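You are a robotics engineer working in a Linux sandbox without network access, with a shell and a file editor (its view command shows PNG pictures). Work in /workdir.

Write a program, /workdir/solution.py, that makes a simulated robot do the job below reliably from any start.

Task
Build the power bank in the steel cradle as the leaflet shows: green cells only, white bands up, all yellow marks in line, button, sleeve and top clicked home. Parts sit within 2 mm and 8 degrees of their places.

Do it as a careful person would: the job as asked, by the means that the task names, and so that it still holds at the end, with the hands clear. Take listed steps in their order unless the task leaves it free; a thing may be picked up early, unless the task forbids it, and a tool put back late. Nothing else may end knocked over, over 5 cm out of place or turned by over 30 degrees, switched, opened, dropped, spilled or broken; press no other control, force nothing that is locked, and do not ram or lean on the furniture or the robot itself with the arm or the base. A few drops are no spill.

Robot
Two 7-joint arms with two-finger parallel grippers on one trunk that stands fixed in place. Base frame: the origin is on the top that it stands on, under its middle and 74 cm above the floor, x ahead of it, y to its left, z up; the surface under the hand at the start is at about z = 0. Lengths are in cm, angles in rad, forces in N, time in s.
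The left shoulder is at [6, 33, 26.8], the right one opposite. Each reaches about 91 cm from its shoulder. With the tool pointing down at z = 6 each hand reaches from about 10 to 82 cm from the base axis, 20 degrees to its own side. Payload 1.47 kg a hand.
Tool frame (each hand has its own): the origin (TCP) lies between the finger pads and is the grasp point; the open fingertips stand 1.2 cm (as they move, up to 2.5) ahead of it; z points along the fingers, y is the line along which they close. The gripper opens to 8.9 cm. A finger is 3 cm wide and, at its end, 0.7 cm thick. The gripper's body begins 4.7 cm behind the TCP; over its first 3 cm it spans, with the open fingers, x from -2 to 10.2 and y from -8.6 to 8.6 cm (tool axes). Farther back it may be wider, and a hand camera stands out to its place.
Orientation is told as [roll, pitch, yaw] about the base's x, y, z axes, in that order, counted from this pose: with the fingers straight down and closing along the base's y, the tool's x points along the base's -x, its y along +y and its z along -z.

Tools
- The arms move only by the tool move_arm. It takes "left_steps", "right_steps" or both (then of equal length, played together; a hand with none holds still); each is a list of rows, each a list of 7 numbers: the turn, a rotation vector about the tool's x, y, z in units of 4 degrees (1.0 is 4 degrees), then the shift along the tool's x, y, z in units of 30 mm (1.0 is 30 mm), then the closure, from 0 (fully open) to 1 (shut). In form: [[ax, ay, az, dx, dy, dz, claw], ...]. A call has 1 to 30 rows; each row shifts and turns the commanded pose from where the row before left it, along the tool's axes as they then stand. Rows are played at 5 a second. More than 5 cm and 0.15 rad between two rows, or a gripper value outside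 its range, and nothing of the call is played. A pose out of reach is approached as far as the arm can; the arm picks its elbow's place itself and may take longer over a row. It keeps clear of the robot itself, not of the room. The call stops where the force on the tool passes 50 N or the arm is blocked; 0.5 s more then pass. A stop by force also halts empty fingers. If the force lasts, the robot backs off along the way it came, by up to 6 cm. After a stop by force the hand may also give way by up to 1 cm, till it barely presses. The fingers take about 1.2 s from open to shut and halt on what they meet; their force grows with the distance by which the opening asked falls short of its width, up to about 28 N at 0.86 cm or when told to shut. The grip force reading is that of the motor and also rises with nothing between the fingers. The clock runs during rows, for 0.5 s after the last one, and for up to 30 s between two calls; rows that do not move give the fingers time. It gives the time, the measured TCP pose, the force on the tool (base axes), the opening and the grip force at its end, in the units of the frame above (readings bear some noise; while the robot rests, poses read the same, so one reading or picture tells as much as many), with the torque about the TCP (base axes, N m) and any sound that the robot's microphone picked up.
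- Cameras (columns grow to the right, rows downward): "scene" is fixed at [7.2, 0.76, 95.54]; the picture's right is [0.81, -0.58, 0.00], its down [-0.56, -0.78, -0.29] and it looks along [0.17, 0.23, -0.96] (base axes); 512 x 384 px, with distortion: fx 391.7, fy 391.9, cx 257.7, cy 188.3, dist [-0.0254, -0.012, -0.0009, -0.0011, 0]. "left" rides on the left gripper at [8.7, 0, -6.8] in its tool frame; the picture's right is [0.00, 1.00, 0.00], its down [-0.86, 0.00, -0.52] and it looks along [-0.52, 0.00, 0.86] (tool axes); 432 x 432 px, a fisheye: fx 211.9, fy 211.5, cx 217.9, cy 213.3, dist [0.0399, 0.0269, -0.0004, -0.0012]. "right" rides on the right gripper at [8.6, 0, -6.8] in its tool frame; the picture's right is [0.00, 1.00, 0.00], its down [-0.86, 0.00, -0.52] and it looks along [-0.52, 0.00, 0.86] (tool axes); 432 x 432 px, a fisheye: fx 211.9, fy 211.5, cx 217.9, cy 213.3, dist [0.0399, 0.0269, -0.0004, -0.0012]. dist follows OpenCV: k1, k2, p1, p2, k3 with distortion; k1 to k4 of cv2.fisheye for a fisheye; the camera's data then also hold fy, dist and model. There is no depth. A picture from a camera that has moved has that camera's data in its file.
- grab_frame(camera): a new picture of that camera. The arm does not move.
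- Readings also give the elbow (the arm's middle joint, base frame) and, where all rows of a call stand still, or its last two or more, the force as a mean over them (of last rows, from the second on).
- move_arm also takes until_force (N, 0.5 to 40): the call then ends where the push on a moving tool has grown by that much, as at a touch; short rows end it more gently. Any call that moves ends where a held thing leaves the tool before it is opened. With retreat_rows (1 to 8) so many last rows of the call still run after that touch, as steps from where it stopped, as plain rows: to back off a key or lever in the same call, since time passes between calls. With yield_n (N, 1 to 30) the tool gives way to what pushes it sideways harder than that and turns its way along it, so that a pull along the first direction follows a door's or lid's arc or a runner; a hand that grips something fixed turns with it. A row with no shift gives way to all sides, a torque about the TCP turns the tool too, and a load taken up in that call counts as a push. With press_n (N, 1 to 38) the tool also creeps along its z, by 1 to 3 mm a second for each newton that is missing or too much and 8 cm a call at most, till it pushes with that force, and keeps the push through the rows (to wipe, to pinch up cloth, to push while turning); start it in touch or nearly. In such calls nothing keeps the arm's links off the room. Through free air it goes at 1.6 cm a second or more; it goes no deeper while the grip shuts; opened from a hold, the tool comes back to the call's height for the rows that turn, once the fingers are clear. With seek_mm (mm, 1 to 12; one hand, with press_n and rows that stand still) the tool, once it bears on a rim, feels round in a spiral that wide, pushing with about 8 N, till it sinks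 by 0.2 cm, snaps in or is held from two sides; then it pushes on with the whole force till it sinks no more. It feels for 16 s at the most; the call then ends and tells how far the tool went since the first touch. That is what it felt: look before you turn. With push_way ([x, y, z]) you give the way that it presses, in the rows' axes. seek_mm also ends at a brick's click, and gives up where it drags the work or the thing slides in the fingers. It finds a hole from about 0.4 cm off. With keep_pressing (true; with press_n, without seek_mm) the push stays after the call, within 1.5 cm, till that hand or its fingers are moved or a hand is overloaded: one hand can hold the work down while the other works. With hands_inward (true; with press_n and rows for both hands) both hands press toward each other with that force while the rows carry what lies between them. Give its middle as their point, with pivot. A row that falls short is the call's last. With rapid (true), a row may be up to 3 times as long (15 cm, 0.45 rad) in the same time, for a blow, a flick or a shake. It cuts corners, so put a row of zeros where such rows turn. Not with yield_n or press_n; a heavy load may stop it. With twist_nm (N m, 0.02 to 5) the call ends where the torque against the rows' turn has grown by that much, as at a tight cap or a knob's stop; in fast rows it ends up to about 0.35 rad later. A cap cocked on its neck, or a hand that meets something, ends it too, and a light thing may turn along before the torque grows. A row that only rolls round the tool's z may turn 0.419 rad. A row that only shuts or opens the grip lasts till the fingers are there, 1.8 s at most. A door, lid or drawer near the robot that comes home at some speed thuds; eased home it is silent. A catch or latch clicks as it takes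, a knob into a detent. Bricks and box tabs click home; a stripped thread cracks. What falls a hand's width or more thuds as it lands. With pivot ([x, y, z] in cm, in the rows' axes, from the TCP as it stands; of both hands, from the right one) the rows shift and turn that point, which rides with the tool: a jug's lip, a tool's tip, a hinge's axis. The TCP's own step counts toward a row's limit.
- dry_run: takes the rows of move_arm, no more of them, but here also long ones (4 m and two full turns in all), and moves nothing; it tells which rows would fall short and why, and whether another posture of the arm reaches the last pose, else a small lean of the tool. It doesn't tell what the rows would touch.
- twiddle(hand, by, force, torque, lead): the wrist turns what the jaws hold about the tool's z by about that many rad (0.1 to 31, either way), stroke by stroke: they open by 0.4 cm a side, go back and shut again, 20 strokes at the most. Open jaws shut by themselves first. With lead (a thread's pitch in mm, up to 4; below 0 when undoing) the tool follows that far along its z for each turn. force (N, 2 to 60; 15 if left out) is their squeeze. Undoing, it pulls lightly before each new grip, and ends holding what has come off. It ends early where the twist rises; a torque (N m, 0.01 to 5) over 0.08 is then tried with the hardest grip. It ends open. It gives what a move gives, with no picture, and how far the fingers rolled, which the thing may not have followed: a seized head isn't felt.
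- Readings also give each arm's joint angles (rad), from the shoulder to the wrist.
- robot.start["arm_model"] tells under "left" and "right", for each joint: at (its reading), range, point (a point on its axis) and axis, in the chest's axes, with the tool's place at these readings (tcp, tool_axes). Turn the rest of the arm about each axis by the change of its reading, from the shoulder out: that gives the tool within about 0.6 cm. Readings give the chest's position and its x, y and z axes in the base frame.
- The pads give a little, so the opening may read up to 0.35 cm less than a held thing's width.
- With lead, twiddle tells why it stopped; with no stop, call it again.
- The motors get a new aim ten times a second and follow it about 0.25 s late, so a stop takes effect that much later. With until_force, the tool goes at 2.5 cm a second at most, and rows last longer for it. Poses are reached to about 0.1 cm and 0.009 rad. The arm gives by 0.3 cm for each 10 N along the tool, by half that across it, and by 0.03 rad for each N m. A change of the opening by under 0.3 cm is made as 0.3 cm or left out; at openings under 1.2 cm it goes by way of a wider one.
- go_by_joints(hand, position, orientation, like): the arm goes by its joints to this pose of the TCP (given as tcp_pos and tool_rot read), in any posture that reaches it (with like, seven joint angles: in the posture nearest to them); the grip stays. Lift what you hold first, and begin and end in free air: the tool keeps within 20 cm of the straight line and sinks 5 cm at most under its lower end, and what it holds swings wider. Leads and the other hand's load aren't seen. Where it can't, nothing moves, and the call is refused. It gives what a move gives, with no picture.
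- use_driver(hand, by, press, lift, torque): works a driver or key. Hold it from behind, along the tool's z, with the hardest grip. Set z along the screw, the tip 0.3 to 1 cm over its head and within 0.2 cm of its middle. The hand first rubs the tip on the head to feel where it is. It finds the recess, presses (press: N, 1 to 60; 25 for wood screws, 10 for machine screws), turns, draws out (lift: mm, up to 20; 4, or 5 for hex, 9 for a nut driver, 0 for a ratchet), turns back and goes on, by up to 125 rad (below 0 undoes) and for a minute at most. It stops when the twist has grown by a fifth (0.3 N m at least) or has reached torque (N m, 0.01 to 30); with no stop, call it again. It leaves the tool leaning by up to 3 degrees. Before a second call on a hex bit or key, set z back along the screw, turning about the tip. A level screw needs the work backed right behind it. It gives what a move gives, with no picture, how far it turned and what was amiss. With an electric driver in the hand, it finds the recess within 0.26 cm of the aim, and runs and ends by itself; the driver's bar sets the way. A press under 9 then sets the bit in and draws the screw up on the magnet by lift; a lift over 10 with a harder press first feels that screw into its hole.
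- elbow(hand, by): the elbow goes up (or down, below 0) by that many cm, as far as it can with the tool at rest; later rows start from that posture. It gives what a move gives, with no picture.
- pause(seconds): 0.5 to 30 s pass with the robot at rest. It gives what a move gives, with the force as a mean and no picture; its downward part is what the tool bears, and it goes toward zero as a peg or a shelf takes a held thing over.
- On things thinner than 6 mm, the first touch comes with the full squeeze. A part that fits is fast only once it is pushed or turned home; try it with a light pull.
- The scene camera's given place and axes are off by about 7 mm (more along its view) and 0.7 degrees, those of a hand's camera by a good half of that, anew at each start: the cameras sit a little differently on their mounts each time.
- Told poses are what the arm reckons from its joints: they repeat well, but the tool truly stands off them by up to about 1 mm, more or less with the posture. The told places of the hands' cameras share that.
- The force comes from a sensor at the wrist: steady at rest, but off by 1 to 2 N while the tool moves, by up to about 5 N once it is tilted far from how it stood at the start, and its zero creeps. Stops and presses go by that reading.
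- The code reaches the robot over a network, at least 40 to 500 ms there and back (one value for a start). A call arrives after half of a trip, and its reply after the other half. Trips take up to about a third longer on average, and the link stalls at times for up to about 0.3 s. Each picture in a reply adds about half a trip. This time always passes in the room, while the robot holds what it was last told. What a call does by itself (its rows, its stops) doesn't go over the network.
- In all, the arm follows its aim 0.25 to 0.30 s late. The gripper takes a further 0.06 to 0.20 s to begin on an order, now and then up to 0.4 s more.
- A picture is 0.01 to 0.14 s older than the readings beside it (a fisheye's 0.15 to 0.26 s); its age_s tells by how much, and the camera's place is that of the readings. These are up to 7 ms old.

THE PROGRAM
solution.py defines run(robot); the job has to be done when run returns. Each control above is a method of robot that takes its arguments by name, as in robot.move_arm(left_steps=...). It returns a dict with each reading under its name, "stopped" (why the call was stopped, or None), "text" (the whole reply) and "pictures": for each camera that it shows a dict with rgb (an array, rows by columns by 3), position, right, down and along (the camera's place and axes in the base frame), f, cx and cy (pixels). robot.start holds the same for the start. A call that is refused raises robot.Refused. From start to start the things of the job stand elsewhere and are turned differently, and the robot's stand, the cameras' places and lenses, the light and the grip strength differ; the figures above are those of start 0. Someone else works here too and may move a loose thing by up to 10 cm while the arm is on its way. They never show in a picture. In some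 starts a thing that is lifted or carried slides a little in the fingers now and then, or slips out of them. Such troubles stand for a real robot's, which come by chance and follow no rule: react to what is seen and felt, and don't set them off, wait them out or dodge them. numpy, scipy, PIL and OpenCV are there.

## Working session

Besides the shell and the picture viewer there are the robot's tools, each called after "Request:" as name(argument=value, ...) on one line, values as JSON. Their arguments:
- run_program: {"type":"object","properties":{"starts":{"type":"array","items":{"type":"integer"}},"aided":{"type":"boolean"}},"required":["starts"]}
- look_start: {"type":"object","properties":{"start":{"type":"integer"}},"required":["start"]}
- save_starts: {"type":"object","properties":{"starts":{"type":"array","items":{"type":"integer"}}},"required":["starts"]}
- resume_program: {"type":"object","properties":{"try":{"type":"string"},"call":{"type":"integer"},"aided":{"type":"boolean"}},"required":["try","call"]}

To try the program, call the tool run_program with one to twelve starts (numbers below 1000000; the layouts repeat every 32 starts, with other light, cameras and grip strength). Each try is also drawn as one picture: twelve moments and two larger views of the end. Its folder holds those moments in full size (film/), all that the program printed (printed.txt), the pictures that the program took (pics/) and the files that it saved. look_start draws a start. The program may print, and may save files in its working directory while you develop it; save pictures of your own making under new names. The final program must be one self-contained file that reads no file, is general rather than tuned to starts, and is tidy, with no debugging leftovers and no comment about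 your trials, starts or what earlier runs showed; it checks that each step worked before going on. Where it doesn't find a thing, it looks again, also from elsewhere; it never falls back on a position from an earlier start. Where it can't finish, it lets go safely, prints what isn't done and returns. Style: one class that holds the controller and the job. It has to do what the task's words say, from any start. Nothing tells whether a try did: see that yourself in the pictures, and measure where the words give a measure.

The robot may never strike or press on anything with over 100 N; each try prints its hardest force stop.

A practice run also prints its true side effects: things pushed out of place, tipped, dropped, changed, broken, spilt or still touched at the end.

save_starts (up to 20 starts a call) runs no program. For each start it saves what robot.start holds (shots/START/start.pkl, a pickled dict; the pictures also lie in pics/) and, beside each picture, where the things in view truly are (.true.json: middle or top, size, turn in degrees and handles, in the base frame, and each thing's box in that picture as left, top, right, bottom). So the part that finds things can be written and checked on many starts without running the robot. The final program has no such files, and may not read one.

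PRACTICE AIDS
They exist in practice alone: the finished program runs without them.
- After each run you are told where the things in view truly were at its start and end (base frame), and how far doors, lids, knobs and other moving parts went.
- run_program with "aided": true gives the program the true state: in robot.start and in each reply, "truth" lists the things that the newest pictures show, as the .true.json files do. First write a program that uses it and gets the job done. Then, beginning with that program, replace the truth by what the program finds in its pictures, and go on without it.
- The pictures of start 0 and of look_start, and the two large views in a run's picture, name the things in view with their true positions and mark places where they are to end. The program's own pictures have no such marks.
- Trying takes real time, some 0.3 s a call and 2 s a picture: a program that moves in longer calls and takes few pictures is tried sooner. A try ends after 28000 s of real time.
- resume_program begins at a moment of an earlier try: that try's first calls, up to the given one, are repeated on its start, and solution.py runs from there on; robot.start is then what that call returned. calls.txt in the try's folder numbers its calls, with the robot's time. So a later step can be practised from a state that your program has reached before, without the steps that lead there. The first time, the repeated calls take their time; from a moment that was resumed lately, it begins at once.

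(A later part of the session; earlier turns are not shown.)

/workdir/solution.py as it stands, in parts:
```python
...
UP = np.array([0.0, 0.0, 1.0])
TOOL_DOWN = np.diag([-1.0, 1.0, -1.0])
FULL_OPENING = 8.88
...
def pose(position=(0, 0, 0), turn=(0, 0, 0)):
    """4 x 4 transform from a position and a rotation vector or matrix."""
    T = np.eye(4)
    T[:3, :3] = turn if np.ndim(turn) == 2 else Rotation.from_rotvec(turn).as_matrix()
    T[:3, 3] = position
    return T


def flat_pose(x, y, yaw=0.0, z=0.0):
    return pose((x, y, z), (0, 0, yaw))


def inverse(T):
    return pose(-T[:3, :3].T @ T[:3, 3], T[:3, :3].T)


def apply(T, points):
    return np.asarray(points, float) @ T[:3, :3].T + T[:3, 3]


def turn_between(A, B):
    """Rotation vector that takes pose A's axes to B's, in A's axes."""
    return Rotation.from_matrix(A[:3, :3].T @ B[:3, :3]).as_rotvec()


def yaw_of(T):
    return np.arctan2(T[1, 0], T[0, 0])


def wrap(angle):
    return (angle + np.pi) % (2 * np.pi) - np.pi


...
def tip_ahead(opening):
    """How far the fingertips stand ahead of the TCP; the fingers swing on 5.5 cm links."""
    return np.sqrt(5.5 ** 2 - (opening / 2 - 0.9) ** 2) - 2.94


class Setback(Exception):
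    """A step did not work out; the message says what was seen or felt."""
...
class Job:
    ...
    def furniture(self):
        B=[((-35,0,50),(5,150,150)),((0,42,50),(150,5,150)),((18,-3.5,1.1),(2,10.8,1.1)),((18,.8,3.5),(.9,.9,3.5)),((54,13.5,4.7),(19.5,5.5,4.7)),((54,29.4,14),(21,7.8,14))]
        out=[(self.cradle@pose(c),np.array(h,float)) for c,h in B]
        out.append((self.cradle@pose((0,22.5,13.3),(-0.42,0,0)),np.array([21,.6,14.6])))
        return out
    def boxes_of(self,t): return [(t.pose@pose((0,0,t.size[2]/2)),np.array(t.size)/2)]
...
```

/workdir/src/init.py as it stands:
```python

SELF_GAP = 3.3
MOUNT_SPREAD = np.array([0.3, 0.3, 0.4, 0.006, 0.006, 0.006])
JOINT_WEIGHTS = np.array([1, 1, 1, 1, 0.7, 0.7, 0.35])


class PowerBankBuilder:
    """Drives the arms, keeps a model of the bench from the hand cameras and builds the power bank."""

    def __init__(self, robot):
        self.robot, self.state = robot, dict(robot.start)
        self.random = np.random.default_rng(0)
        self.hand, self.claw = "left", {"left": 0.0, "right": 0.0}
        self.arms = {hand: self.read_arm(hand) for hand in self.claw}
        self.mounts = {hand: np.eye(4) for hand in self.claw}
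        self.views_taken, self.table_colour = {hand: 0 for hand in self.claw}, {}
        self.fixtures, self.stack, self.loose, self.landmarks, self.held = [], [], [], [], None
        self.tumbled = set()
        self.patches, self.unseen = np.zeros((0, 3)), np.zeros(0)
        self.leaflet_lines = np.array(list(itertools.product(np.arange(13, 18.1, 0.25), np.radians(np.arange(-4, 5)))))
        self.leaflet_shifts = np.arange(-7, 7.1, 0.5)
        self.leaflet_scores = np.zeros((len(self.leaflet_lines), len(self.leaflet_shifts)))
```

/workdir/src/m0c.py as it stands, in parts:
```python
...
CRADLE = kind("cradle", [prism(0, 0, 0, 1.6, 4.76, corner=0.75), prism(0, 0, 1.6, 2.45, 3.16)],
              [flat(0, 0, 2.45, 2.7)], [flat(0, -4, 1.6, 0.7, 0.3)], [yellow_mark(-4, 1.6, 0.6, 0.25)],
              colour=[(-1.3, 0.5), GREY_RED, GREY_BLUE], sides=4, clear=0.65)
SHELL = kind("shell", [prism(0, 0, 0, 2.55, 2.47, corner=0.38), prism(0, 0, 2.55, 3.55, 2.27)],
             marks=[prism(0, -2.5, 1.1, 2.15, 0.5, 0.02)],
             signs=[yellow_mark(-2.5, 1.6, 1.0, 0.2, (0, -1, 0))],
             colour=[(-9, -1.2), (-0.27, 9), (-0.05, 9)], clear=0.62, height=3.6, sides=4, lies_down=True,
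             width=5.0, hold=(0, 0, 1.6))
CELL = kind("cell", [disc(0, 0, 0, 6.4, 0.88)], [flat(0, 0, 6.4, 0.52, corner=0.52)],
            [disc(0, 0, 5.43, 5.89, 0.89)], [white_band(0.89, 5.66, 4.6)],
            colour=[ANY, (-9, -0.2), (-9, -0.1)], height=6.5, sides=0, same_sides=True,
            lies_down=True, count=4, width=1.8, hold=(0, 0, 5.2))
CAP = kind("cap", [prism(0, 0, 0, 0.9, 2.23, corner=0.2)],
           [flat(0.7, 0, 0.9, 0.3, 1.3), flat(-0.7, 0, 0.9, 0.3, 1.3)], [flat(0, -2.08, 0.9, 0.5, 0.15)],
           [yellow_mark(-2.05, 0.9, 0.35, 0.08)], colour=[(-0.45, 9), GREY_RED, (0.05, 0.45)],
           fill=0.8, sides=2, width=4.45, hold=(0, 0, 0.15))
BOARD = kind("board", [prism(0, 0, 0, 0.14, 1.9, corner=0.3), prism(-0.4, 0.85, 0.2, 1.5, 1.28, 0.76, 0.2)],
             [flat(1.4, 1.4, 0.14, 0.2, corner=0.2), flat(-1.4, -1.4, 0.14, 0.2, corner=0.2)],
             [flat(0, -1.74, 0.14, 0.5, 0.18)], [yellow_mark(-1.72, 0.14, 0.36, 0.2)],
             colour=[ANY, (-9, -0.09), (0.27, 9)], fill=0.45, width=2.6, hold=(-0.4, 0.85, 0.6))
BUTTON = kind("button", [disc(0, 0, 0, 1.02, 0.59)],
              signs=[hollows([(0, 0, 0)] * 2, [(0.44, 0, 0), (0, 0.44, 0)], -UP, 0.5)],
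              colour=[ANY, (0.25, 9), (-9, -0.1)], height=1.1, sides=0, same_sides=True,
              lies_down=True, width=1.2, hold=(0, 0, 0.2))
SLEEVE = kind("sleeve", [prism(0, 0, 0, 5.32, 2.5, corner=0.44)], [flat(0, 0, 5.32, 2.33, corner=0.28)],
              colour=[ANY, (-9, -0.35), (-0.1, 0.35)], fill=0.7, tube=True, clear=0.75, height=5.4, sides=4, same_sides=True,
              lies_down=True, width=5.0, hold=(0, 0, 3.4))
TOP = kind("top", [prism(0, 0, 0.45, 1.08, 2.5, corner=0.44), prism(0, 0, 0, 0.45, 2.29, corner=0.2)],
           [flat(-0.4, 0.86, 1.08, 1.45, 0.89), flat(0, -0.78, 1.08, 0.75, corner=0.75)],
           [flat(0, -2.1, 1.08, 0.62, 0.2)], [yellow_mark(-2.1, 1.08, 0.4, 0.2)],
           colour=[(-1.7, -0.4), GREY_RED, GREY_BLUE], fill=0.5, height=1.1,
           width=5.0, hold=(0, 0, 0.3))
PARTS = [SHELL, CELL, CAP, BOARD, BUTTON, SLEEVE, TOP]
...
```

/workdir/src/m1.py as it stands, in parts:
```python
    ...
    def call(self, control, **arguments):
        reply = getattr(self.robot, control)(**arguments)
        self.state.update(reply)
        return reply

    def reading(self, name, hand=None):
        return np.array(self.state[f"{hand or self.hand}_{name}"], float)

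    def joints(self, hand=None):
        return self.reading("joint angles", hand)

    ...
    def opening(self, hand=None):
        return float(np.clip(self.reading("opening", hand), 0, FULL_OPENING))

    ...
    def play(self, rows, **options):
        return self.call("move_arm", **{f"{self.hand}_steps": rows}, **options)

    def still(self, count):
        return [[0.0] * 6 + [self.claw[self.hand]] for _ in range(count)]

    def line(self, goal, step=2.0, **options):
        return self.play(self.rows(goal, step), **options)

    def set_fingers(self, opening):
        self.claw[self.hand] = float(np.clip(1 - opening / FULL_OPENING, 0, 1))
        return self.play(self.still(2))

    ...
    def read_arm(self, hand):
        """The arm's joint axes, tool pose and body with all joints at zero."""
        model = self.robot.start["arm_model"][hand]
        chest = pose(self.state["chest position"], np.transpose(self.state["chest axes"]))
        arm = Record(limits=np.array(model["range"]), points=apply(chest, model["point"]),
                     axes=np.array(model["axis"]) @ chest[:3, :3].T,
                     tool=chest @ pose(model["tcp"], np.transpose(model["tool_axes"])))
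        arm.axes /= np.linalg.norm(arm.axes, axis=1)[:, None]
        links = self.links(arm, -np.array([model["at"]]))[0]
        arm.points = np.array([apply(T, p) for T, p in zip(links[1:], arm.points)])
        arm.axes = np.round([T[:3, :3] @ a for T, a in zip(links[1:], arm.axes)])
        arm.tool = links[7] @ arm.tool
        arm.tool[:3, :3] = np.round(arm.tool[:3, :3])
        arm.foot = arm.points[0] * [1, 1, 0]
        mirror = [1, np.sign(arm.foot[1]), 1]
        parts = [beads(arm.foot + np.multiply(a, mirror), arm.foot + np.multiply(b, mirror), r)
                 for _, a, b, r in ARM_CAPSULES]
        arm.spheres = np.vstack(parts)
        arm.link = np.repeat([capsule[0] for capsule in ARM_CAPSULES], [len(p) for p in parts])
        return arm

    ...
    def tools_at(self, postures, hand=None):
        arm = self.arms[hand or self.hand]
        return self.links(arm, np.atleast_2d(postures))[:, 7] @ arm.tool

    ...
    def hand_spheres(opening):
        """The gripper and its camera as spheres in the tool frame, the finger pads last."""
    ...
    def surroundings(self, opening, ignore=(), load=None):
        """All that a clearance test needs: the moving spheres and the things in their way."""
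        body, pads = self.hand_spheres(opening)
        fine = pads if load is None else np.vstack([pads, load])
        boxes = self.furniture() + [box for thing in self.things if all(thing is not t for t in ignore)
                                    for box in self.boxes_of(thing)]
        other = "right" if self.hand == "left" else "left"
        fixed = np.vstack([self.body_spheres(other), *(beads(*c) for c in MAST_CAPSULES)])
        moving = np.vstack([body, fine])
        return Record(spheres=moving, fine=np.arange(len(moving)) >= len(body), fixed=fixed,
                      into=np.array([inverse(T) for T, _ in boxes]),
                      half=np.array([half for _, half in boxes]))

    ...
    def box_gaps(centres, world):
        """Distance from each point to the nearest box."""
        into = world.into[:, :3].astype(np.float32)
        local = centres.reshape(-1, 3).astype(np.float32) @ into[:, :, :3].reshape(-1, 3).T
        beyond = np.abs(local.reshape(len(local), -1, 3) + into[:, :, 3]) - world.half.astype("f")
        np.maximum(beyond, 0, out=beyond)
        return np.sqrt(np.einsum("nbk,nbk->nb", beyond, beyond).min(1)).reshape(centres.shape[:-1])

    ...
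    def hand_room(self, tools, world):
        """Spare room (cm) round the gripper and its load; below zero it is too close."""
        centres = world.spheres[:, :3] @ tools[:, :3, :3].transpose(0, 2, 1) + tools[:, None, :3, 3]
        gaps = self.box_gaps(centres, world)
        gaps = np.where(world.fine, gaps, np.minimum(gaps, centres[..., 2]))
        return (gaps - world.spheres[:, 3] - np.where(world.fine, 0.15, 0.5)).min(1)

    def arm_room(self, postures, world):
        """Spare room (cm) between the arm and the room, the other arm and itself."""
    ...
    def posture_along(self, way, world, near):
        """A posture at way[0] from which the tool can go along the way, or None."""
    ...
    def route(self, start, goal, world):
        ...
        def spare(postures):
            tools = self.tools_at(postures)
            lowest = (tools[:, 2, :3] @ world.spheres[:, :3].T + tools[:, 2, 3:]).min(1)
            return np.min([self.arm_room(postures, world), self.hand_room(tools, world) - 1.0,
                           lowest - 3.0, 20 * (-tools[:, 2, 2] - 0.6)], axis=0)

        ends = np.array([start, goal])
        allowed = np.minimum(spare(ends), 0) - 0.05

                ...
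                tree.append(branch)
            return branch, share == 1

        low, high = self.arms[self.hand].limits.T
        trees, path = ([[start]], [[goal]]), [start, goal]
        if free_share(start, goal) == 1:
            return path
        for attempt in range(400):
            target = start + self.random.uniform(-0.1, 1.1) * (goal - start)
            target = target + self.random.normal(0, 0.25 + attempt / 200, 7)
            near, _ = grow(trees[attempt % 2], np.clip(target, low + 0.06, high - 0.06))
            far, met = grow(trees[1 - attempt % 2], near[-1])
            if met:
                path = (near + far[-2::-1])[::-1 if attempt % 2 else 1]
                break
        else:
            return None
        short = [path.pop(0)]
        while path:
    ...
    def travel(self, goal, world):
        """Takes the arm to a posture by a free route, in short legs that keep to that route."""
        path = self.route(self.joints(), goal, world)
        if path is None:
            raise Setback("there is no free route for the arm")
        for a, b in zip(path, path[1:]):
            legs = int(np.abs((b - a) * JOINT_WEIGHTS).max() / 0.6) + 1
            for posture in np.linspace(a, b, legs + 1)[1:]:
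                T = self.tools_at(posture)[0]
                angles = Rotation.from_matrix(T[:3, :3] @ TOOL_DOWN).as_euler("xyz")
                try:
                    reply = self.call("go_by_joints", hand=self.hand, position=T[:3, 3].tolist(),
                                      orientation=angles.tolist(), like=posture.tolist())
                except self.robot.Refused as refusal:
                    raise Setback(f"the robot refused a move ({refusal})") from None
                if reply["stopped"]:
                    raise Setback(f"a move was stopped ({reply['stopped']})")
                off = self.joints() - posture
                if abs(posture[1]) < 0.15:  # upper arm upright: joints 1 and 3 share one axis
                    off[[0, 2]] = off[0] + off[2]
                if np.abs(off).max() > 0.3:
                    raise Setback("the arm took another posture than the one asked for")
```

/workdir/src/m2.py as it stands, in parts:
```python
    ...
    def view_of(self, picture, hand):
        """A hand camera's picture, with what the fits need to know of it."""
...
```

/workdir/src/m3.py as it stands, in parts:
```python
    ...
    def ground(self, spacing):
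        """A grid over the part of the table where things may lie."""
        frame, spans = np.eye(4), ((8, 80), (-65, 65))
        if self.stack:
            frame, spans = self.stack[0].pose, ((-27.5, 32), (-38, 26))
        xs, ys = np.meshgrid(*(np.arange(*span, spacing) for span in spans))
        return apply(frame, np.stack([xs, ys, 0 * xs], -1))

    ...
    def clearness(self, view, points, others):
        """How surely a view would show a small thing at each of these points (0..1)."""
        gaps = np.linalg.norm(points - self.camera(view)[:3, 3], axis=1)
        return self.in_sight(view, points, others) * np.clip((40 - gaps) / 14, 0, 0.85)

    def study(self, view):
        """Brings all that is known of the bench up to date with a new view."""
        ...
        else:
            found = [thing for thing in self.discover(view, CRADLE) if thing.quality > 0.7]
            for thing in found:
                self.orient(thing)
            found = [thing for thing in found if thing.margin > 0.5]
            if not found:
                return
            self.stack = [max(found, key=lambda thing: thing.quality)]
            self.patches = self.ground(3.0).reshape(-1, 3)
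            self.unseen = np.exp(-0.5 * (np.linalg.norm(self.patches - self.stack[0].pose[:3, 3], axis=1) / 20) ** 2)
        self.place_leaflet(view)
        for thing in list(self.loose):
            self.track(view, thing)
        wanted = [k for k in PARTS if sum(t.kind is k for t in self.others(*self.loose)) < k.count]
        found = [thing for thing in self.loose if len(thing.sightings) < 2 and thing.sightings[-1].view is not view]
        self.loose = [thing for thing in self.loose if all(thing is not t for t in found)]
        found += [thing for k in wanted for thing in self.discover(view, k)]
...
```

```bash
cd /workdir && cat >> src/m0c.py <<'E'


def step(part, on, seat, rim, let_go=None, turns=(0,), click=False, fingertips=None):
    """A step of the leaflet. Heights are those of the part's foot: where it would meet a rim and
    where it is let go. fingertips: their opening, if the part is pushed home after letting go."""
    return Record(kind=part, on=on, seat=pose(seat), rim=rim, let_go=let_go or seat[2],
                  turns=np.radians(turns), click=click, fingertips=fingertips)


STEPS = [
    step(SHELL, CRADLE, (0, 0, 1.6), 2.45),
    *(step(CELL, SHELL, (x, y, 1.9), 5.2, 3.6, range(0, 360, 45))
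      for x, y in itertools.product((1.05, -1.05), repeat=2)),
    step(CAP, SHELL, (0, 0, 7.7), 8.4),
    step(BOARD, CAP, (0, 0, 8.65), 9.3),
    step(BUTTON, BOARD, (0, -0.78, 9.2), 9.7, 9.35, (90,), click=True),
    step(SLEEVE, CAP, (0, 0, 4.2), 8.7, 4.35, (0, 90, 180, 270), click=True, fingertips=4.2),
    step(TOP, SLEEVE, (0, 0, 9.1), 9.9, 9.55, click=True, fingertips=3.7)]
CLEAR_HEIGHT = 8.5
E
cat > src/m4.py <<'E'

    # ------------------------------------------------------------------ looking round

    def look(self):
        self.call("pause", seconds=0.5)
        picture = self.call("grab_frame", camera=self.hand)["pictures"][self.hand]
        view = self.view_of(picture, self.hand)
        self.study(view)
        self.last_view[self.hand] = view
        self.viewpoints.append(view.told[:3, 3])
        return view

    def go(self, plan):
        self.travel(plan.posture, self.surroundings(self.opening(), load=self.load_of(self.held)))

    def plan_way(self, way, world, posture=None):
        """The best posture for a way of the tool: near the given one and not far from the usual."""
        posture = self.joints() if posture is None else posture
        usual = np.r_[self.arms[self.hand].usual[:6], posture[6]]
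        return self.posture_along(way, world, (posture + usual) / 2)

    def look_for(self, points, weights, normals=None):
        """Looks from the new place that shows the most of these points."""
        gaps = np.linalg.norm(points[:, None] - points, axis=2)
        centre = points[(np.exp(-0.5 * (gaps / 12) ** 2) @ weights).argmax()]
        sight = Record(**vars(self.last_view[self.hand]))
        gripper, others = np.vstack(self.hand_spheres(self.opening())), self.others(self.held)
        gripper = gripper[np.linalg.norm(gripper[:, :3] - self.lens[self.hand][:3, 3], axis=1) > 6]
        options = []
        for x, y, yaw, z in itertools.product(*[np.arange(-16, 17, 8)] * 2, np.arange(8) * np.pi / 4, (15, 21)):
            tool = flat_pose(centre[0] + x, centre[1] + y, yaw, z) @ pose(turn=TOOL_DOWN)
            sight.told = tool @ self.lens[self.hand]
            sight.robot = np.c_[apply(tool, gripper[:, :3]), gripper[:, 3]]
            worth = weights * self.clearness(sight, points, others)
            if normals is not None:
                towards = sight.told[:3, 3] - points
                worth *= np.clip(2.5 * (towards * normals).sum(1) / np.linalg.norm(towards, axis=1) - 0.5, 0, 1)
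            been = np.linalg.norm(np.reshape(self.viewpoints[-8:], (-1, 3)) - sight.told[:3, 3], axis=1)
            options.append((worth.sum() * np.prod(1 - 0.8 * np.exp(-0.5 * (been / 5) ** 2)), tool))
        world, plans = self.surroundings(self.opening()), []
        for worth, tool in sorted(options, key=lambda option: -option[0]):
            if worth <= 0 or len(plans) > 14 or plans and worth < 0.5 * plans[0].worth:
                break
            plan = self.plan_way([tool], world)
            if plan:
                plan.worth = worth
                plans.append(plan)
        if not plans:
            return False
        self.go(max(plans, key=lambda plan: plan.worth / (2.5 + plan.cost)))
        self.look()
        return True

    def find_cradle(self):
        """Looks for the cradle from where the hands are, turning the wrists if need be."""
        for hand in self.arms:
            self.last_view[hand] = self.view_of(self.robot.start["pictures"][hand], hand)
            self.lens[hand] = inverse(self.tool(hand)) @ self.last_view[hand].told
            self.study(self.last_view[hand])
        starts = {hand: self.tool(hand) for hand in self.arms}
        for lean, hand, turn in itertools.product((0, 0.3), self.arms, (-1.3, 1.3, -2.6, 2.6, 0)):
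            if self.stack:
                break
            self.hand = hand
            tool = starts[hand] @ pose(turn=(0, 0, turn)) @ pose(turn=(0, lean, 0))
            plan = self.posture_along([tool], self.surroundings(FULL_OPENING), self.joints())
            if plan and np.abs(plan.posture - self.joints())[:6].max() < 0.7:
                self.go(plan)
                self.look()
        if not self.stack:
            raise Setback("the cradle is nowhere to be seen")

    def lacking(self):
        """The kinds of which fewer parts are known for sure than the power bank needs."""
        sure = [*self.stack, *(thing for thing in self.loose if len(thing.sightings) > 1)]
        return [kind for kind in PARTS if sum(thing.kind is kind for thing in sure) < kind.count]

    def find(self, kind):
        """Looks round till all parts are known, and which way round one of this kind is."""
        for attempt in range(30):
            doubtful = [self.middle(t) + t.kind.height * UP for t in self.loose if len(t.sightings) < 2]
            choice = [t for t in self.loose if t.kind is kind and len(t.sightings) > 1]
            if self.lacking() and (doubtful or self.unseen.max() > 0.05) and (attempt < 8 or not choice):
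                worth = self.unseen > 0.1 * self.unseen.max()
                weights = np.r_[self.unseen[worth], np.full(len(doubtful), 3.0)]
                if self.look_for(np.vstack([self.patches[worth], *doubtful]), weights):
                    continue
            if not choice:
                self.tumbled.add(kind.name)
                self.unseen = np.ones(len(self.patches))
                continue
            thing = max(choice, key=lambda t: (t.pose[2, 2] > 0.9) - 0.005 * np.linalg.norm(self.middle(t) - self.tool()[:3, 3])
                        + 0.3 * np.mean([seen.quality for seen in t.sightings]))
            if not thing.rivals or attempt > 20:
                return thing
            signs = [(apply(T, mark.spots), mark.normals @ T[:3, :3].T)
                     for T in (thing.pose, *thing.rivals) for mark in kind.signs]
            spots, normals = (np.vstack(values) for values in zip(*signs))
            if not self.look_for(spots, np.ones(len(spots)), normals):
                return thing
        raise Setback(f"no {kind.name} is to be seen")

    def park(self, hand, spot):
        """Takes a hand that is not needed away from a spot, to its own side."""
        busy, self.hand = self.hand, hand
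        here, foot, plans = self.tool(), self.arms[hand].foot, []
        if np.linalg.norm(here[:2, 3] - spot[:2]) < 42:
            world = self.surroundings(self.opening())
            for bearing, radius, yaw in itertools.product((-0.5, 0, 0.5), (26, 34), np.arange(4) * np.pi / 2):
                tool = pose(foot) @ flat_pose(0, 0, bearing) @ flat_pose(radius, 0, yaw, 36) @ pose(turn=TOOL_DOWN)
                plan = self.plan_way([tool], world)
                if plan:
                    plan.cost -= 0.5 * min(45, np.linalg.norm(tool[:2, 3] - spot[:2]))
                    plans.append(plan)
        try:
            if plans:
                self.go(min(plans, key=lambda plan: plan.cost))
        finally:
            self.hand = busy

    # ------------------------------------------------------------------ taking a part

    @staticmethod
    def load_of(thing):
        """A thing in the hand as spheres in the tool frame."""
        if thing is None:
            return None
        half = np.ptp(thing.kind.hull, axis=0) / 2
        radius = min(half.min(), 1.3)
        spots = [np.linspace(radius - h, h - radius, int(np.ceil(h / radius))) for h in half]
        centres = thing.kind.hull.min(0) + half + list(itertools.product(*spots))
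        return np.c_[apply(thing.in_hand, centres), np.full(len(centres), radius)]

    @staticmethod
    def way_down(tool, height):
        """Poses on the straight way down to a pose of the tool."""
        return [pose(h * UP) @ tool for h in np.linspace(height, 0, int(height / 1.8) + 2)]

    def headroom(self, tool, opening, load=None):
        """How far the tool has to rise for hand and load to be above all loose parts."""
        spheres = np.vstack([*self.hand_spheres(opening), *([] if load is None else [load])])
        return CLEAR_HEIGHT + 0.3 - (apply(tool, spheres[:, :3])[:, 2] - spheres[:, 3]).min()

    def feel_down(self, goal, step=0.3):
        """Goes toward a pose till the hand touches something; tells whether it got there."""
        for _ in range(4):
            before = self.tool()[:3, 3]
            stopped = self.line(goal, step, until_force=4.5)["stopped"]
            self.check_hold()
            if not stopped or np.linalg.norm(self.tool()[:3, 3] - goal[:3, 3]) < 0.1:
                return True
            if np.linalg.norm(self.tool()[:3, 3] - before) < 0.15:
                break
        return False

    def rise(self, least=0.0):
        """Lifts the hand straight up, till it and its load are above all loose parts."""
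        height = max(least, self.headroom(self.tool(), self.opening(), self.load_of(self.held)))
        goal = pose(height * UP) @ self.tool()
        for _ in range(3):
            if self.tool()[2, 3] < goal[2, 3] - 0.3:
                self.line(goal, 1.5)
                self.check_hold()

    def check_hold(self):
        """Raises a Setback if the part that was in the hand has left it."""
        if self.held and self.opening() < self.held.width - 0.45:
            thing, self.held = self.held, None
            thing.pose, thing.sightings = self.tool() @ thing.in_hand, []
            self.tumbled.add(thing.kind.name)
            self.lose(thing)
            self.call("pause", seconds=2.0)
            raise Setback(f"the {thing.kind.name} slipped out of the fingers")

    def refit(self, view, things, frame, spread):
        """Corrects the poses of things to what this view shows; None if it doesn't show them."""
        seen = self.fit(view, things, frame, spread, self.others(*things))
        if seen and seen.support > 0.3:
            for thing in things:
                thing.pose = seen.move @ thing.pose
            return seen

    def gauge_held(self, view, spread):
        """Measures how the part sits in the fingers; it may have slid down or swung a little."""
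        held, tool = self.held, self.tool()
        held.pose = tool @ held.in_hand
        frame = pose(apply(tool, (0, 0, tip_ahead(held.width) - 0.6)), tool[:3, :3])
        others, found = self.others(held), []
        for drop in (0, 0.3, 0.6) if spread[2] > 0.2 else (0,):
            guess = Record(kind=held.kind, pose=pose(-drop * UP) @ held.pose)
            seen = self.fit(view, [guess], frame, spread, others)
            if seen:
                found.append((seen.support - 0.1 * drop, seen.move @ guess.pose))
        support, fitted = max(found, key=lambda entry: entry[0], default=(0, None))
        if support > 0.3:
            held.in_hand = inverse(tool) @ fitted
        return support

    def take(self, thing, grip):
        """Picks a loose part up, checking on the way down that it still is where it was."""
        gape = grip.width + 1.4
        self.set_fingers(gape)
        self.go(grip.plan)
        planned = thing.pose @ grip.tool
        top = apply(thing.pose, thing.kind.hull)[:, 2].max()
        over = top + 1.0 + self.headroom(planned, gape) - CLEAR_HEIGHT
        for height in (over, 0.0, None):
            view = self.look()
            seen = any(thing is t for t in self.loose) and self.refit(
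                view, [thing], pose(self.middle(thing)), [0.15, 0.15, 0.01, 0.002, 0.002, 1e-4 if thing.kind.round and abs(thing.pose[2, 2]) > 0.7 else 0.03])
            goal = thing.pose @ grip.tool
            if (not seen or thing.misses or np.linalg.norm(goal[:3, 3] - planned[:3, 3]) > 0.8
                    or np.linalg.norm(turn_between(goal, planned)) > 0.25):
                raise Setback(f"the {thing.kind.name} is not where it was")
            if height is None:
                self.line(goal)
            elif not self.feel_down(pose(height * UP) @ goal, 0.6 if height else 0.3):
                raise Setback(f"the fingers met something beside the {thing.kind.name}")
        self.set_fingers(0)
        if abs(self.opening() - grip.width) > 0.3:
            self.set_fingers(gape)
            self.lose(thing)
            raise Setback(f"the fingers did not close on the {thing.kind.name} as they should")
        error = inverse(self.tool()) @ goal
        error = pose(error[:3, 3] * (1, 0, 1), turn_between(np.eye(4), error) * (0, 1, 0))
        self.loose = [t for t in self.loose if t is not thing]
        self.landmarks.append(thing)
        self.held = Record(kind=thing.kind, width=grip.width, in_hand=error @ inverse(grip.tool))
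        self.gauge_held(self.look(), [0.1, 0.06, 0.04, 0.003, 0.01, 0.01])
        self.rise()

    # ------------------------------------------------------------------ building

    def seat_of(self, step):
        """Where a step's part belongs, going by the part that guides it in."""
        guide = next(thing for thing in self.stack if thing.kind is step.on)
        place = inverse(self.stack[0].pose) @ guide.pose @ inverse(guide.seat)
        yaw = (yaw_of(place) + np.pi / 4) % (np.pi / 2) - np.pi / 4
        middle = apply(place, guide.seat[:3, 3] + guide.kind.middle)
        return self.stack[0].pose @ flat_pose(*middle[:2], yaw) @ step.seat

    def tool_at(self, step, turn, foot, in_hand):
        """The tool's pose that holds the part over its seat, its foot at this height."""
        return self.seat_of(step) @ flat_pose(0, 0, turn, foot - step.seat[2, 3]) @ inverse(in_hand)

    def stack_top(self):
        return max(thing.pose[2, 3] + max(thing.kind.height, 1.6 * (thing.kind is CAP)) for thing in self.stack)

    def plan_seating(self, step, held, posture):
        """The cheapest way, from a posture, of bringing a part so held down onto its seat."""
        world = self.surroundings(held.width + 0.8, ignore=self.stack)
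        hover, plans = max(self.stack_top() + 1.5, CLEAR_HEIGHT + 0.5), []
        for turn in step.turns:
            tool = self.tool_at(step, turn, step.let_go, held.in_hand)
            plan = self.plan_way(self.way_down(tool, hover - step.let_go), world, posture)
            if plan:
                plan.turn, plan.hover = turn, hover
                plans.append(plan)
        return min(plans, key=lambda plan: plan.cost, default=None)

    def plan_grip(self, thing, tool, width):
        """A grip, given in the thing's frame, with the posture to begin it from; None if blocked."""
        goal = thing.pose @ tool
        way = self.way_down(goal, max(4.0, self.headroom(goal, width + 1.4)))
        plan = self.plan_way(way, self.surroundings(width + 1.4, ignore=[thing]))
        return plan and Record(tool=tool, width=width, plan=plan, cost=plan.cost)

    def building_grip(self, thing, step):
        """The best grip from above by which a standing part can be both taken and seated."""
        kind, grips = thing.kind, []
        if thing.pose[2, 2] < 0.95:
            return None
        x, y, tips = kind.hold
        beside = 1.0 if kind is BUTTON else 0.0
        yaws = range(0, 360, 30) if kind.round else (90, 270) if kind is BOARD else range(0, 360, 90)
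        tools = [flat_pose(x, y, yaw, tips + tip_ahead(kind.width)) @ pose(turn=TOOL_DOWN) @ pose((beside, 0, 0))
                 for yaw in np.radians(yaws)]
        found = filter(None, (self.plan_grip(thing, tool, kind.width) for tool in tools))
        for grip in sorted(found, key=lambda grip: grip.cost):
            grip.spin = flat_pose(0, 0, yaw_of(grip.tool @ pose(turn=TOOL_DOWN)) * kind.round)
            held = Record(width=kind.width, in_hand=inverse(grip.tool) @ grip.spin)
            seating = len(grips) < 3 and self.plan_seating(step, held, grip.plan.posture)
            if seating:
                grip.cost = 0.6 * grip.cost + seating.cost
                grips.append(grip)
        return min(grips, key=lambda grip: grip.cost, default=None)

    def gauge_stack(self, view, step):
        """Measures the part that guides this step's part in, together with what it stands on."""
        guide = next(thing for thing in self.stack if thing.kind is step.on)
        frame = pose(self.middle(guide))
        self.refit(view, self.stack[1:] or self.stack, frame, [0.1, 0.1, 0.02, 0.002, 0.002, 0.02])
        if len(self.stack) > 2:
            self.refit(view, [guide], frame, [0.03, 0.03, 0.01, 0.002, 0.002, 0.01])

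    def foot_height(self):
        return (self.tool() @ self.held.in_hand)[2, 3]

    def press(self, force, **options):
        """Pushes down, giving way sideways; tells whether something clicked."""
        return "snap" in self.play(self.still(8), press_n=force, **options or {"yield_n": 1.5})["text"]

    def ease(self):
        self.play(self.still(6), press_n=1.5, yield_n=1)

    def click_home(self):
        """Pushes harder and harder till there is a click."""
        clicked = any(self.press(force) for force in (9, 15, 21, 27, 34))
        self.ease()
        return clicked

    def lower_in(self, step, turn):
        """Lowers the held part into its place; tells whether it went in."""
        def tool_at(foot):
            return self.tool_at(step, turn, foot, self.held.in_hand)

        self.line(tool_at(self.foot_height()))
        drop = step.kind is CELL
        self.feel_down(tool_at(step.let_go - (0 if drop else 0.7)), 0.15)
        for options in ({}, {"seek_mm": 3}):
            if self.foot_height() > step.let_go + 0.25:
                self.press(8, **options)
                self.ease()
                self.check_hold()
        return self.foot_height() < step.let_go + 0.3

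    def install(self, step):
        """Brings the held part to its place, lets it go there and checks it."""
        plan = self.plan_seating(step, self.held, self.joints())
        if plan is None:
            raise Setback(f"the {step.kind.name} cannot be brought to its place as it is held")
        self.go(plan)
        for foot in (plan.hover, step.rim + 0.5):
            self.line(self.tool_at(step, plan.turn, self.foot_height(), self.held.in_hand))
            self.feel_down(self.tool_at(step, plan.turn, foot, self.held.in_hand))
            view = self.look()
            self.check_hold()
            self.gauge_held(view, [0.08, 0.08, 0.3, 0.005, 0.04, 0.01])
            self.gauge_stack(view, step)
        self.clicks = 0
        if not self.lower_in(step, plan.turn):
            self.rise(plan.hover - self.foot_height())
            raise Setback(f"the {step.kind.name} did not go in")
        if step.click and not step.fingertips and not self.clicks and not self.click_home():
            self.rise(plan.hover - self.foot_height())
            raise Setback(f"the {step.kind.name} did not click")
        seat = self.seat_of(step) @ flat_pose(0, 0, plan.turn)
        self.set_fingers(self.held.width + 0.8)
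        self.held, above = None, self.tool()
        self.stack.append(Record(kind=step.kind, pose=seat, seat=step.seat, sightings=[]))
        self.rise(4.0)
        if step.fingertips and not self.clicks:
            self.push_home(step)
        self.inspect(step)

    def push_home(self, step):
        """Pushes the topmost part home with both fingertips on its rim."""
        self.set_fingers(step.fingertips)
        seat = self.stack[-1].pose
        yaw = np.round(wrap(yaw_of(self.tool() @ pose(turn=TOOL_DOWN)) - yaw_of(seat)) / (np.pi / 2)) * np.pi / 2
        rim = seat @ flat_pose(0, 0, yaw, step.kind.height + tip_ahead(step.fingertips)) @ pose(turn=TOOL_DOWN)
        self.line(pose(1.5 * UP) @ rim)
        self.feel_down(pose(-0.5 * UP) @ rim, 0.15)
        clicked = self.clicks or self.click_home()
        proud = self.tool()[2, 3] - rim[2, 3]
        self.rise(4.0)
        if not clicked or abs(proud) > 0.25:
            print(f"The {step.kind.name} stands {proud:.2f} cm proud; click: {clicked}")

    def inspect(self, step):
        """Checks in a picture that the last part sits in its place."""
        self.set_fingers(7.0)
        thing, view = self.stack[-1], self.look()
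        self.gauge_stack(view, step)
        seen = self.refit(view, [thing], pose(self.middle(thing)), [0.1, 0.1, 0.02, 0.002, 0.002, 1e-4 if thing.kind.round else 0.03])
        if not seen:
            print(f"The {step.kind.name} is not seen in its place")

    def carry_out(self, step):
        """Does one step of the leaflet, going about it anew after each setback."""
        done = len(self.stack)
        for _ in range(12):
            try:
                self.check_hold()
                self.rise()
                if not self.held:
                    thing = self.find(step.kind)
                    grip = self.building_grip(thing, step)
                    if grip is None:
                        self.rearrange(thing, step)
                        continue
                    self.take(thing, grip)
                    self.held.in_hand = self.held.in_hand @ grip.spin
                self.install(step)
            except Setback as setback:
                print(f"Setback: {setback}.")
            if len(self.stack) > done:
                return
        raise Setback(f"the {step.kind.name} could not be put in")

    def build(self):
        self.find_cradle()
        cradle = self.stack[0].pose[:3, 3]
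        self.hand, helper = sorted(self.arms, key=lambda hand: np.linalg.norm(self.arms[hand].foot - cradle))
        self.park(helper, cradle)
        for step in STEPS:
            self.carry_out(step)
        self.rise(6.0)
E
cat > src/m5.py <<'E'

    def rearrange(self, thing, step):
        raise Setback("not yet")
E
python3 - <<'E'
s=open('/workdir/src/m1.py').read()
s=s.replace("""        self.state.update(reply)
        return reply""","""        self.state.update(reply)
        self.clicks += "snap" in reply["text"]
        return reply""")
s=s.replace("""        arm.axes /= np.linalg""","""        arm.usual = np.array(model["at"])
        arm.axes /= np.linalg""")
s=s.replace("""        boxes = self.furniture() + [box for thing in self.things if all(thing is not t for t in ignore)
                                    for box in self.boxes_of(thing)]
""","""        boxes = [(thing.pose @ pose(solid.middle), solid.half)
                 for thing in self.others(self.held, *ignore) for solid in thing.kind.solids]
""")
s=s.replace("""into=np.array([inverse(T) for T, _ in boxes]),
                      half=np.array([half for _, half in boxes]))""","""into=np.reshape([inverse(T) for T, _ in boxes], (-1, 4, 4)),
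                      half=np.reshape([half for _, half in boxes], (-1, 3)))""")
s=s.replace("local.reshape(len(local), -1, 3)","local.reshape(len(local), len(into), 3)")
s=s.replace("""        return np.sqrt(np.einsum("nbk,nbk->nb", beyond, beyond).min(1)).reshape(centres.shape[:-1])""","""        squares = np.einsum("nbk,nbk->nb", beyond, beyond).min(1, initial=1e4)
        return np.sqrt(squares).reshape(centres.shape[:-1])""")
s=s.replace("""            lowest = (tools[:, 2, :3] @ world.spheres[:, :3].T + tools[:, 2, 3:]).min(1)
            return np.min([self.arm_room(postures, world), self.hand_room(tools, world) - 1.0,
                           lowest - 3.0, 20 * (-tools[:, 2, 2] - 0.6)], axis=0)

        ends = np.array([start, goal])
""","""            lowest = (tools[:, 2, :3] @ world.spheres[:, :3].T + tools[:, 2, 3:] - world.spheres[:, 3]).min(1)
            lean = np.arccos(np.clip(-tools[:, 2, 2], -1, 1))
            return np.min([self.arm_room(postures, world), self.hand_room(tools, world) - 1.0,
                           lowest - CLEAR_HEIGHT + 1.0, 20 * (most_lean + 0.7 * freedom - lean),
                           highest + 25 * freedom - tools[:, 2, 3]], axis=0)

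        ends, freedom = np.array([start, goal]), 0.0
        most_lean = np.arccos(np.clip(-self.tools_at(ends)[:, 2, 2], -1, 1)).max() + 0.35
        highest = self.tools_at(ends)[:, 2, 3].max() + 8
""")
s=s.replace("""            target = start + self.random.uniform(-0.1, 1.1) * (goal - start)
            target = target + self.random.normal(0, 0.25 + attempt / 200, 7)
""","""            freedom = attempt / 400
            target = start + self.random.uniform(-0.1, 1.1) * (goal - start)
            target = target + self.random.normal(0, min(0.08 + attempt / 100, 0.5 + freedom), 7)
""")
s=s.replace("""                if reply["stopped"]:
                    raise Setback(f"a move""","""                self.check_hold()
                if reply["stopped"]:
                    raise Setback(f"a move""")
open('/workdir/src/m1.py','w').write(s)
s=open('/workdir/src/init.py').read()
s=s.replace("        self.tumbled = set()\n","        self.tumbled, self.clicks = set(), 0\n        self.last_view, self.lens, self.viewpoints = {}, {}, []\n")
open('/workdir/src/init.py','w').write(s)
s=open('/workdir/src/m3.py').read()
s=s.replace("""            self.patches = self.ground(3.0)""","""            self.stack[0].seat = np.eye(4)
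            self.patches = self.ground(3.0)""")
open('/workdir/src/m3.py','w').write(s)
E
cat > dev.py <<'E'


NAMES={'steel cradle':'cradle','black cell shell':'shell','green cell':'cell','white contact cap':'cap','blue charge board':'board','orange button':'button','teal sleeve':'sleeve','black top cap':'top'}
class Dev(PowerBankBuilder):
    def __init__(self,robot):
        super().__init__(robot); self.log=[]; self.truth=robot.start.get('truth',[]); self.ncall=0; self.npic=0
    def loc(self,p): return apply(inverse(self.stack[0].pose),p) if self.stack else np.array(p)
    def say(self,*a): print('[%d t%.0f p%d]'%(self.ncall,self.state['t'],self.npic),*a)
    def call(self,control,**a):
        r=super().call(control,**a); self.ncall+=1; self.log.append((control,a,r))
        if control=='grab_frame': self.truth=r.get('truth',[]); self.npic+=1
        ex=[l.split('; the commanded')[0][:170] for l in r['text'].split('\n') if not l.startswith(('left_','right_','t:','chest','left joints','truth','picture','head pan'))]
        ex=[e for e in ex if e and not e.startswith(('paused','forces'))]
        if control!='grab_frame' and (r.get('stopped') or 'heard' in r['text'] or 'press_n' in a):
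            self.say('   ',control,{k:v for k,v in a.items() if k in('press_n','seek_mm')} or '','tcp',self.loc(self.tool()[:3,3]),'foot %.2f'%self.foot_height() if self.held else '','F',self.reading('ft_force'),'op',self.opening(),[e.replace('the force on the tool changed by as much as was asked','touch') for e in ex])
        return r
    def err(self,thing):
        c=[t for t in self.truth if NAMES.get(t['name'])==thing.kind.name]
        if not c: return ''
        m=apply(thing.pose,[0,0,c[0]['size'][2]/2] if c[0]['tilt']<30 else thing.kind.middle); t=min(c,key=lambda t:np.linalg.norm(m-t['centre']))
        dy=np.degrees(wrap(yaw_of(thing.pose)-np.radians(t['yaw'])))
        if thing.kind.round: dy=0
        if thing.kind is SLEEVE: dy=(dy+45)%90-45
        return '%s err %s %.1f tilt %.0f/%d'%(thing.kind.name,self.loc(m)-self.loc(t['centre']),dy,np.degrees(np.arccos(np.clip(thing.pose[2,2],-1,1))),t['tilt'])
    def look_for(self,*a):
        t0=time.process_time(); r=super().look_for(*a)
        self.say('look_for',len(a[0]),r,self.loc(self.tool()[:3,3]),'lack',[k.name for k in self.lacking()],'n',len(self.loose),'cpu %.1f'%(time.process_time()-t0)); return r
    def lose(self,thing,*a): self.say('LOSE',thing.kind.name,self.loc(self.middle(thing)),len(thing.sightings),self.err(thing)); super().lose(thing,*a)
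    def take(self,thing,grip):
        self.say('== take',self.hand,self.err(thing),self.loc(self.middle(thing)),'cost %.1f'%grip.cost); super().take(thing,grip)
    def gauge_held(self,view,spread):
        b=self.held.in_hand.copy(); r=super().gauge_held(view,spread); self.held.pose=self.tool()@self.held.in_hand
        self.say('  held s%.2f'%r,self.held.in_hand[:3,3]-b[:3,3],np.degrees(b[:3,:3]@turn_between(b,self.held.in_hand)),self.err(self.held)); return r
    def gauge_stack(self,view,step):
        b=self.seat_of(step); super().gauge_stack(view,step); g=next(t for t in self.stack if t.kind is step.on)
        self.say('  stack',self.loc(self.seat_of(step)[:3,3])[:2],'moved',(self.loc(self.seat_of(step)[:3,3])-self.loc(b[:3,3]))[:2],self.err(g))
    def inspect(self,step):
        try: super().inspect(step)
        finally: self.say('  DONE',self.err(self.stack[-1]))
    def route(self,a,b,w):
        t0=time.process_time(); p=super().route(a,b,w)
        if p is None or len(p)>2:
            T=self.tools_at(np.vstack([np.linspace(x,y,10) for x,y in zip(p,p[1:])])) if p else None
            self.say('  route',p and len(p),'zmax %.0f lean %.0f'%(T[:,2,3].max(),np.degrees(np.arccos(np.clip(-T[:,2,2],-1,1))).max()) if p else '','cpu %.1f'%(time.process_time()-t0))
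        return p


def run(robot):
    global time
    import pickle,time,traceback
    np.set_printoptions(precision=2,suppress=True,linewidth=200)
    j=Dev(robot)
    try: j.build()
    except Exception: print(traceback.format_exc())
    j.say('END',len(j.stack),'cpu %.0f'%time.process_time(),'mount',j.mounts['left'][:3,3])
    pickle.dump((robot.start,j.log),open('log.pkl','wb')); print('\n'*1500)
E
cat > mk.py <<'E'
import sys
s=''.join(open(f'src/{n}.py').read() for n in ('m0','m0b','m0c','init','m1','m2','m3','m4','m5'))
open('solution.py','w').write(s+open(sys.argv[1] if len(sys.argv)>1 else 'dev.py').read())
E
python3 mk.py && python3 -c "import solution"; grep -n "rejected\|def route" -A3 solution.py | head
```

```text
490:    def route(self, start, goal, world):
491-        """Postures to pass through, by two trees grown toward each other; None if there is none."""
492-        def spare(postures):
493-            tools = self.tools_at(postures)
--
1458:    def route(self,a,b,w):
1459-        t0=time.process_time(); p=super().route(a,b,w)
1460-        if p is None or len(p)>2:
1461-            T=self.tools_at(np.vstack([np.linspace(x,y,10) for x,y in zip(p,p[1:])])) if p else None
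```

Request:
run_program(starts=[203,200], aided=true)

```text
start 203: the program ran to its end; ended at 516 s after 319 calls; force stops 0; side effects: none; picture: runs/014_start203/film.png
truly, at the start (base frame, cm): black cell shell middle [71.0, 44.4, 1.8], turned 58.0 degrees; green cell middle [32.8, 47.7, 3.3], turned -146.0 degrees; green cell middle [44.4, 30.3, 3.3], turned -84.0 degrees; green cell middle [35.8, 34.7, 3.3], turned 52.0 degrees; green cell middle [53.1, 53.3, 3.3], turned 115.0 degrees; white contact cap middle [66.6, 28.3, 0.8], turned -162.0 degrees; blue charge board middle [41.5, 41.2, 0.8], turned 5.0 degrees; orange button middle [47.6, 52.7, 0.6], turned -53.0 degrees; teal sleeve middle [61.7, 46.3, 2.7], turned -167.0 degrees; black top cap middle [76.9, 38.0, 0.6], turned 97.0 degrees; wiring chart middle [38.9, -27.6, 14.0], turned -135.0 degrees; phone tester middle [18.1, -25.9, 4.7], turned -135.0 degrees; bench supply middle [27.6, -16.3, 4.0], turned -135.0 degrees; bench meter middle [37.2, -6.8, 4.0], turned -135.0 degrees; red test plug middle [17.5, -9.6, 0.6], turned -135.0 degrees
truly, at the end (base frame, cm): black cell shell middle [56.3, 31.4, 3.4], turned -135.0 degrees; green cell middle [57.8, 31.5, 5.2], turned -173.0 degrees; green cell middle [56.3, 29.9, 5.2], turned -71.0 degrees; green cell middle [54.8, 31.4, 5.2], turned 41.0 degrees; green cell middle [56.2, 32.9, 5.2], turned 82.0 degrees; white contact cap middle [56.3, 31.4, 8.5], turned -135.0 degrees; blue charge board middle [56.3, 31.3, 9.5], turned -135.0 degrees; orange button middle [51.0, 42.7, 0.6], turned 103.0 degrees; teal sleeve middle [61.7, 46.3, 2.7], turned -167.0 degrees; black top cap middle [76.9, 38.0,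 0.6], turned 97.0 degrees; wiring chart middle [38.9, -27.6, 14.0], turned -135.0 degrees; steel cradle middle [56.3, 31.4, 1.2], turned -135.0 degrees; wooden cell stand middle [41.1, 21.1, 1.1], turned -135.0 degrees; phone tester middle [18.1, -25.9, 4.7], turned -135.0 degrees; rusty cell middle [44.1, 18.1, 3.8], turned -135.0 degrees; bench supply middle [27.6, -16.3, 4.0], turned -135.0 degrees
e tool']
[309 t498 p70] LOSE button [ -4.91 -10.19  10.77] 0 button err [ 3.95 11.01 10.16] 0.0 tilt 0/1
Setback: the button slipped out of the fingers.
[313 t505 p71] look_for 185 True [-3.37 -7.97 15.08] lack ['button'] n 3 cpu 2.9
[316 t511 p72] look_for 99 True [-3.32 -1.94 14.98] lack [] n 3 cpu 1.9
[319 t516 p73] look_for 4 True [ -4.16 -23.02  15.04] lack [] n 3 cpu 2.7
Setback: not yet.
Setback: not yet.
Setback: not yet.
Setback: not yet.
Setback: not yet.
Setback: not yet.
Setback: not yet.
Setback: not yet.
Setback: not yet.
Setback: not yet.
Setback: not yet.
Traceback (most recent call last):
  File "solution.py", line 1471, in run
    try: j.build()
         ~~~~~~~^^
  File "solution.py", line 1414, in build
    self.carry_out(step)
    ~~~~~~~~~~~~~~^^^^^^
  File "solution.py", line 1406, in carry_out
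    raise Setback(f"the {step.kind.name} could not be put in")
<run_path>.Setback: the button could not be put in

[319 t516 p73] END 8 cpu 135 mount [ 0.09 -0.36  0.17]

start 200: the program ran to its end; ended at 217 s after 126 calls; force stops 0; side effects: none; picture: runs/014_start200/film.png
truly, at the start (base frame, cm): black cell shell middle [34.5, 36.4, 1.8], turned -81.0 degrees; green cell middle [36.8, 18.3, 3.3], turned 106.0 degrees; green cell middle [9.5, 23.7, 3.3], turned -171.0 degrees; green cell middle [15.0, 39.3, 3.3], turned 107.0 degrees; green cell middle [41.3, 17.6, 3.3], turned 36.0 degrees; white contact cap middle [16.7, 23.3, 0.8], turned 136.0 degrees; blue charge board middle [5.0, 11.0, 0.8], turned 67.0 degrees; orange button middle [23.3, 21.9, 0.6], turned 102.0 degrees; teal sleeve middle [42.0, 35.2, 2.7], turned 100.0 degrees; black top cap middle [25.0, 40.2, 0.6], turned -15.0 degrees; bench meter middle [46.1, -13.5, 4.0], turned -90.0 degrees; steel cradle middle [32.6, 27.0, 1.2], turned -90.0 degrees; rusty cell middle [33.4, 9.0, 3.8], turned -90.0 degrees; yellow test plug middle [34.1, 2.6, 0.6], turned -90.0 degrees; yellow test plug middle [34.1, -8.6, 0.6], turned -90.0 degrees; wooden cell stand middle [29.1, 9.0, 1.1], turned -90.0 degrees
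truly, at the end (base frame, cm): black cell shell middle [32.6, 27.0, 3.4], turned -90.0 degrees; green cell middle [33.6, 25.9, 5.2], turned 101.0 degrees; green cell middle [9.5, 23.7, 3.3], turned -171.0 degrees; green cell middle [15.0, 39.3, 3.3], turned 107.0 degrees; green cell middle [31.5, 26.0, 5.2], turned 69.0 degrees; white contact cap middle [16.7, 23.3, 0.8], turned 136.0 degrees; blue charge board middle [5.0, 11.0, 0.8], turned 67.0 degrees; orange button middle [23.3, 21.9, 0.6], turned 102.0 degrees; teal sleeve middle [42.0, 35.2, 2.7], turned 100.0 degrees; black top cap middle [25.0, 40.2, 0.6], turned -15.0 degrees; steel cradle middle [32.6, 27.0, 1.2], turned -90.0 degrees; rusty cell middle [33.4, 9.0, 3.8], turned -90.0 degrees; wooden cell stand middle [29.1, 9.0, 1.1], turned -90.0 degrees; power bank leaflet middle [57.0, 32.2, 13.3], turned -91.0 degrees; yellow test plug middle [34.1, 2.6, 0.6], turned -90.0 degrees; bench supply middle [46.1, -27.0, 4.0], turned -90.0 degrees
 p27]   held s0.81 [ 0.06 -0.02  0.01] [-0.08  0.54 -0.  ] cell err [-0.02  0.04 -0.06] 0.0 tilt 1/1
[119 t204 p27]   stack [ 1.04 -1.1 ] moved [ 0.01 -0.06] shell err [ 0.03  0.06 -0.01] -0.4 tilt 0/0
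[126 t216 p28]   stack [ 1.06 -1.07] moved [0.01 0.01] shell err [ 0.05  0.09 -0.02] -1.1 tilt 0/0
[126 t216 p28]   DONE cell err [ 0.04  0.06 -0.06] 0.0 tilt 0/0
Setback: not yet.
Setback: not yet.
Setback: not yet.
Setback: not yet.
Setback: not yet.
Setback: not yet.
Setback: not yet.
Setback: not yet.
Setback: not yet.
Setback: not yet.
Setback: not yet.
Setback: not yet.
Traceback (most recent call last):
  File "solution.py", line 1471, in run
    try: j.build()
         ~~~~~~~^^
  File "solution.py", line 1414, in build
    self.carry_out(step)
    ~~~~~~~~~~~~~~^^^^^^
  File "solution.py", line 1406, in carry_out
    raise Setback(f"the {step.kind.name} could not be put in")
<run_path>.Setback: the cell could not be put in

[126 t216 p28] END 4 cpu 61 mount [ 0.39 -0.11 -0.25]
```

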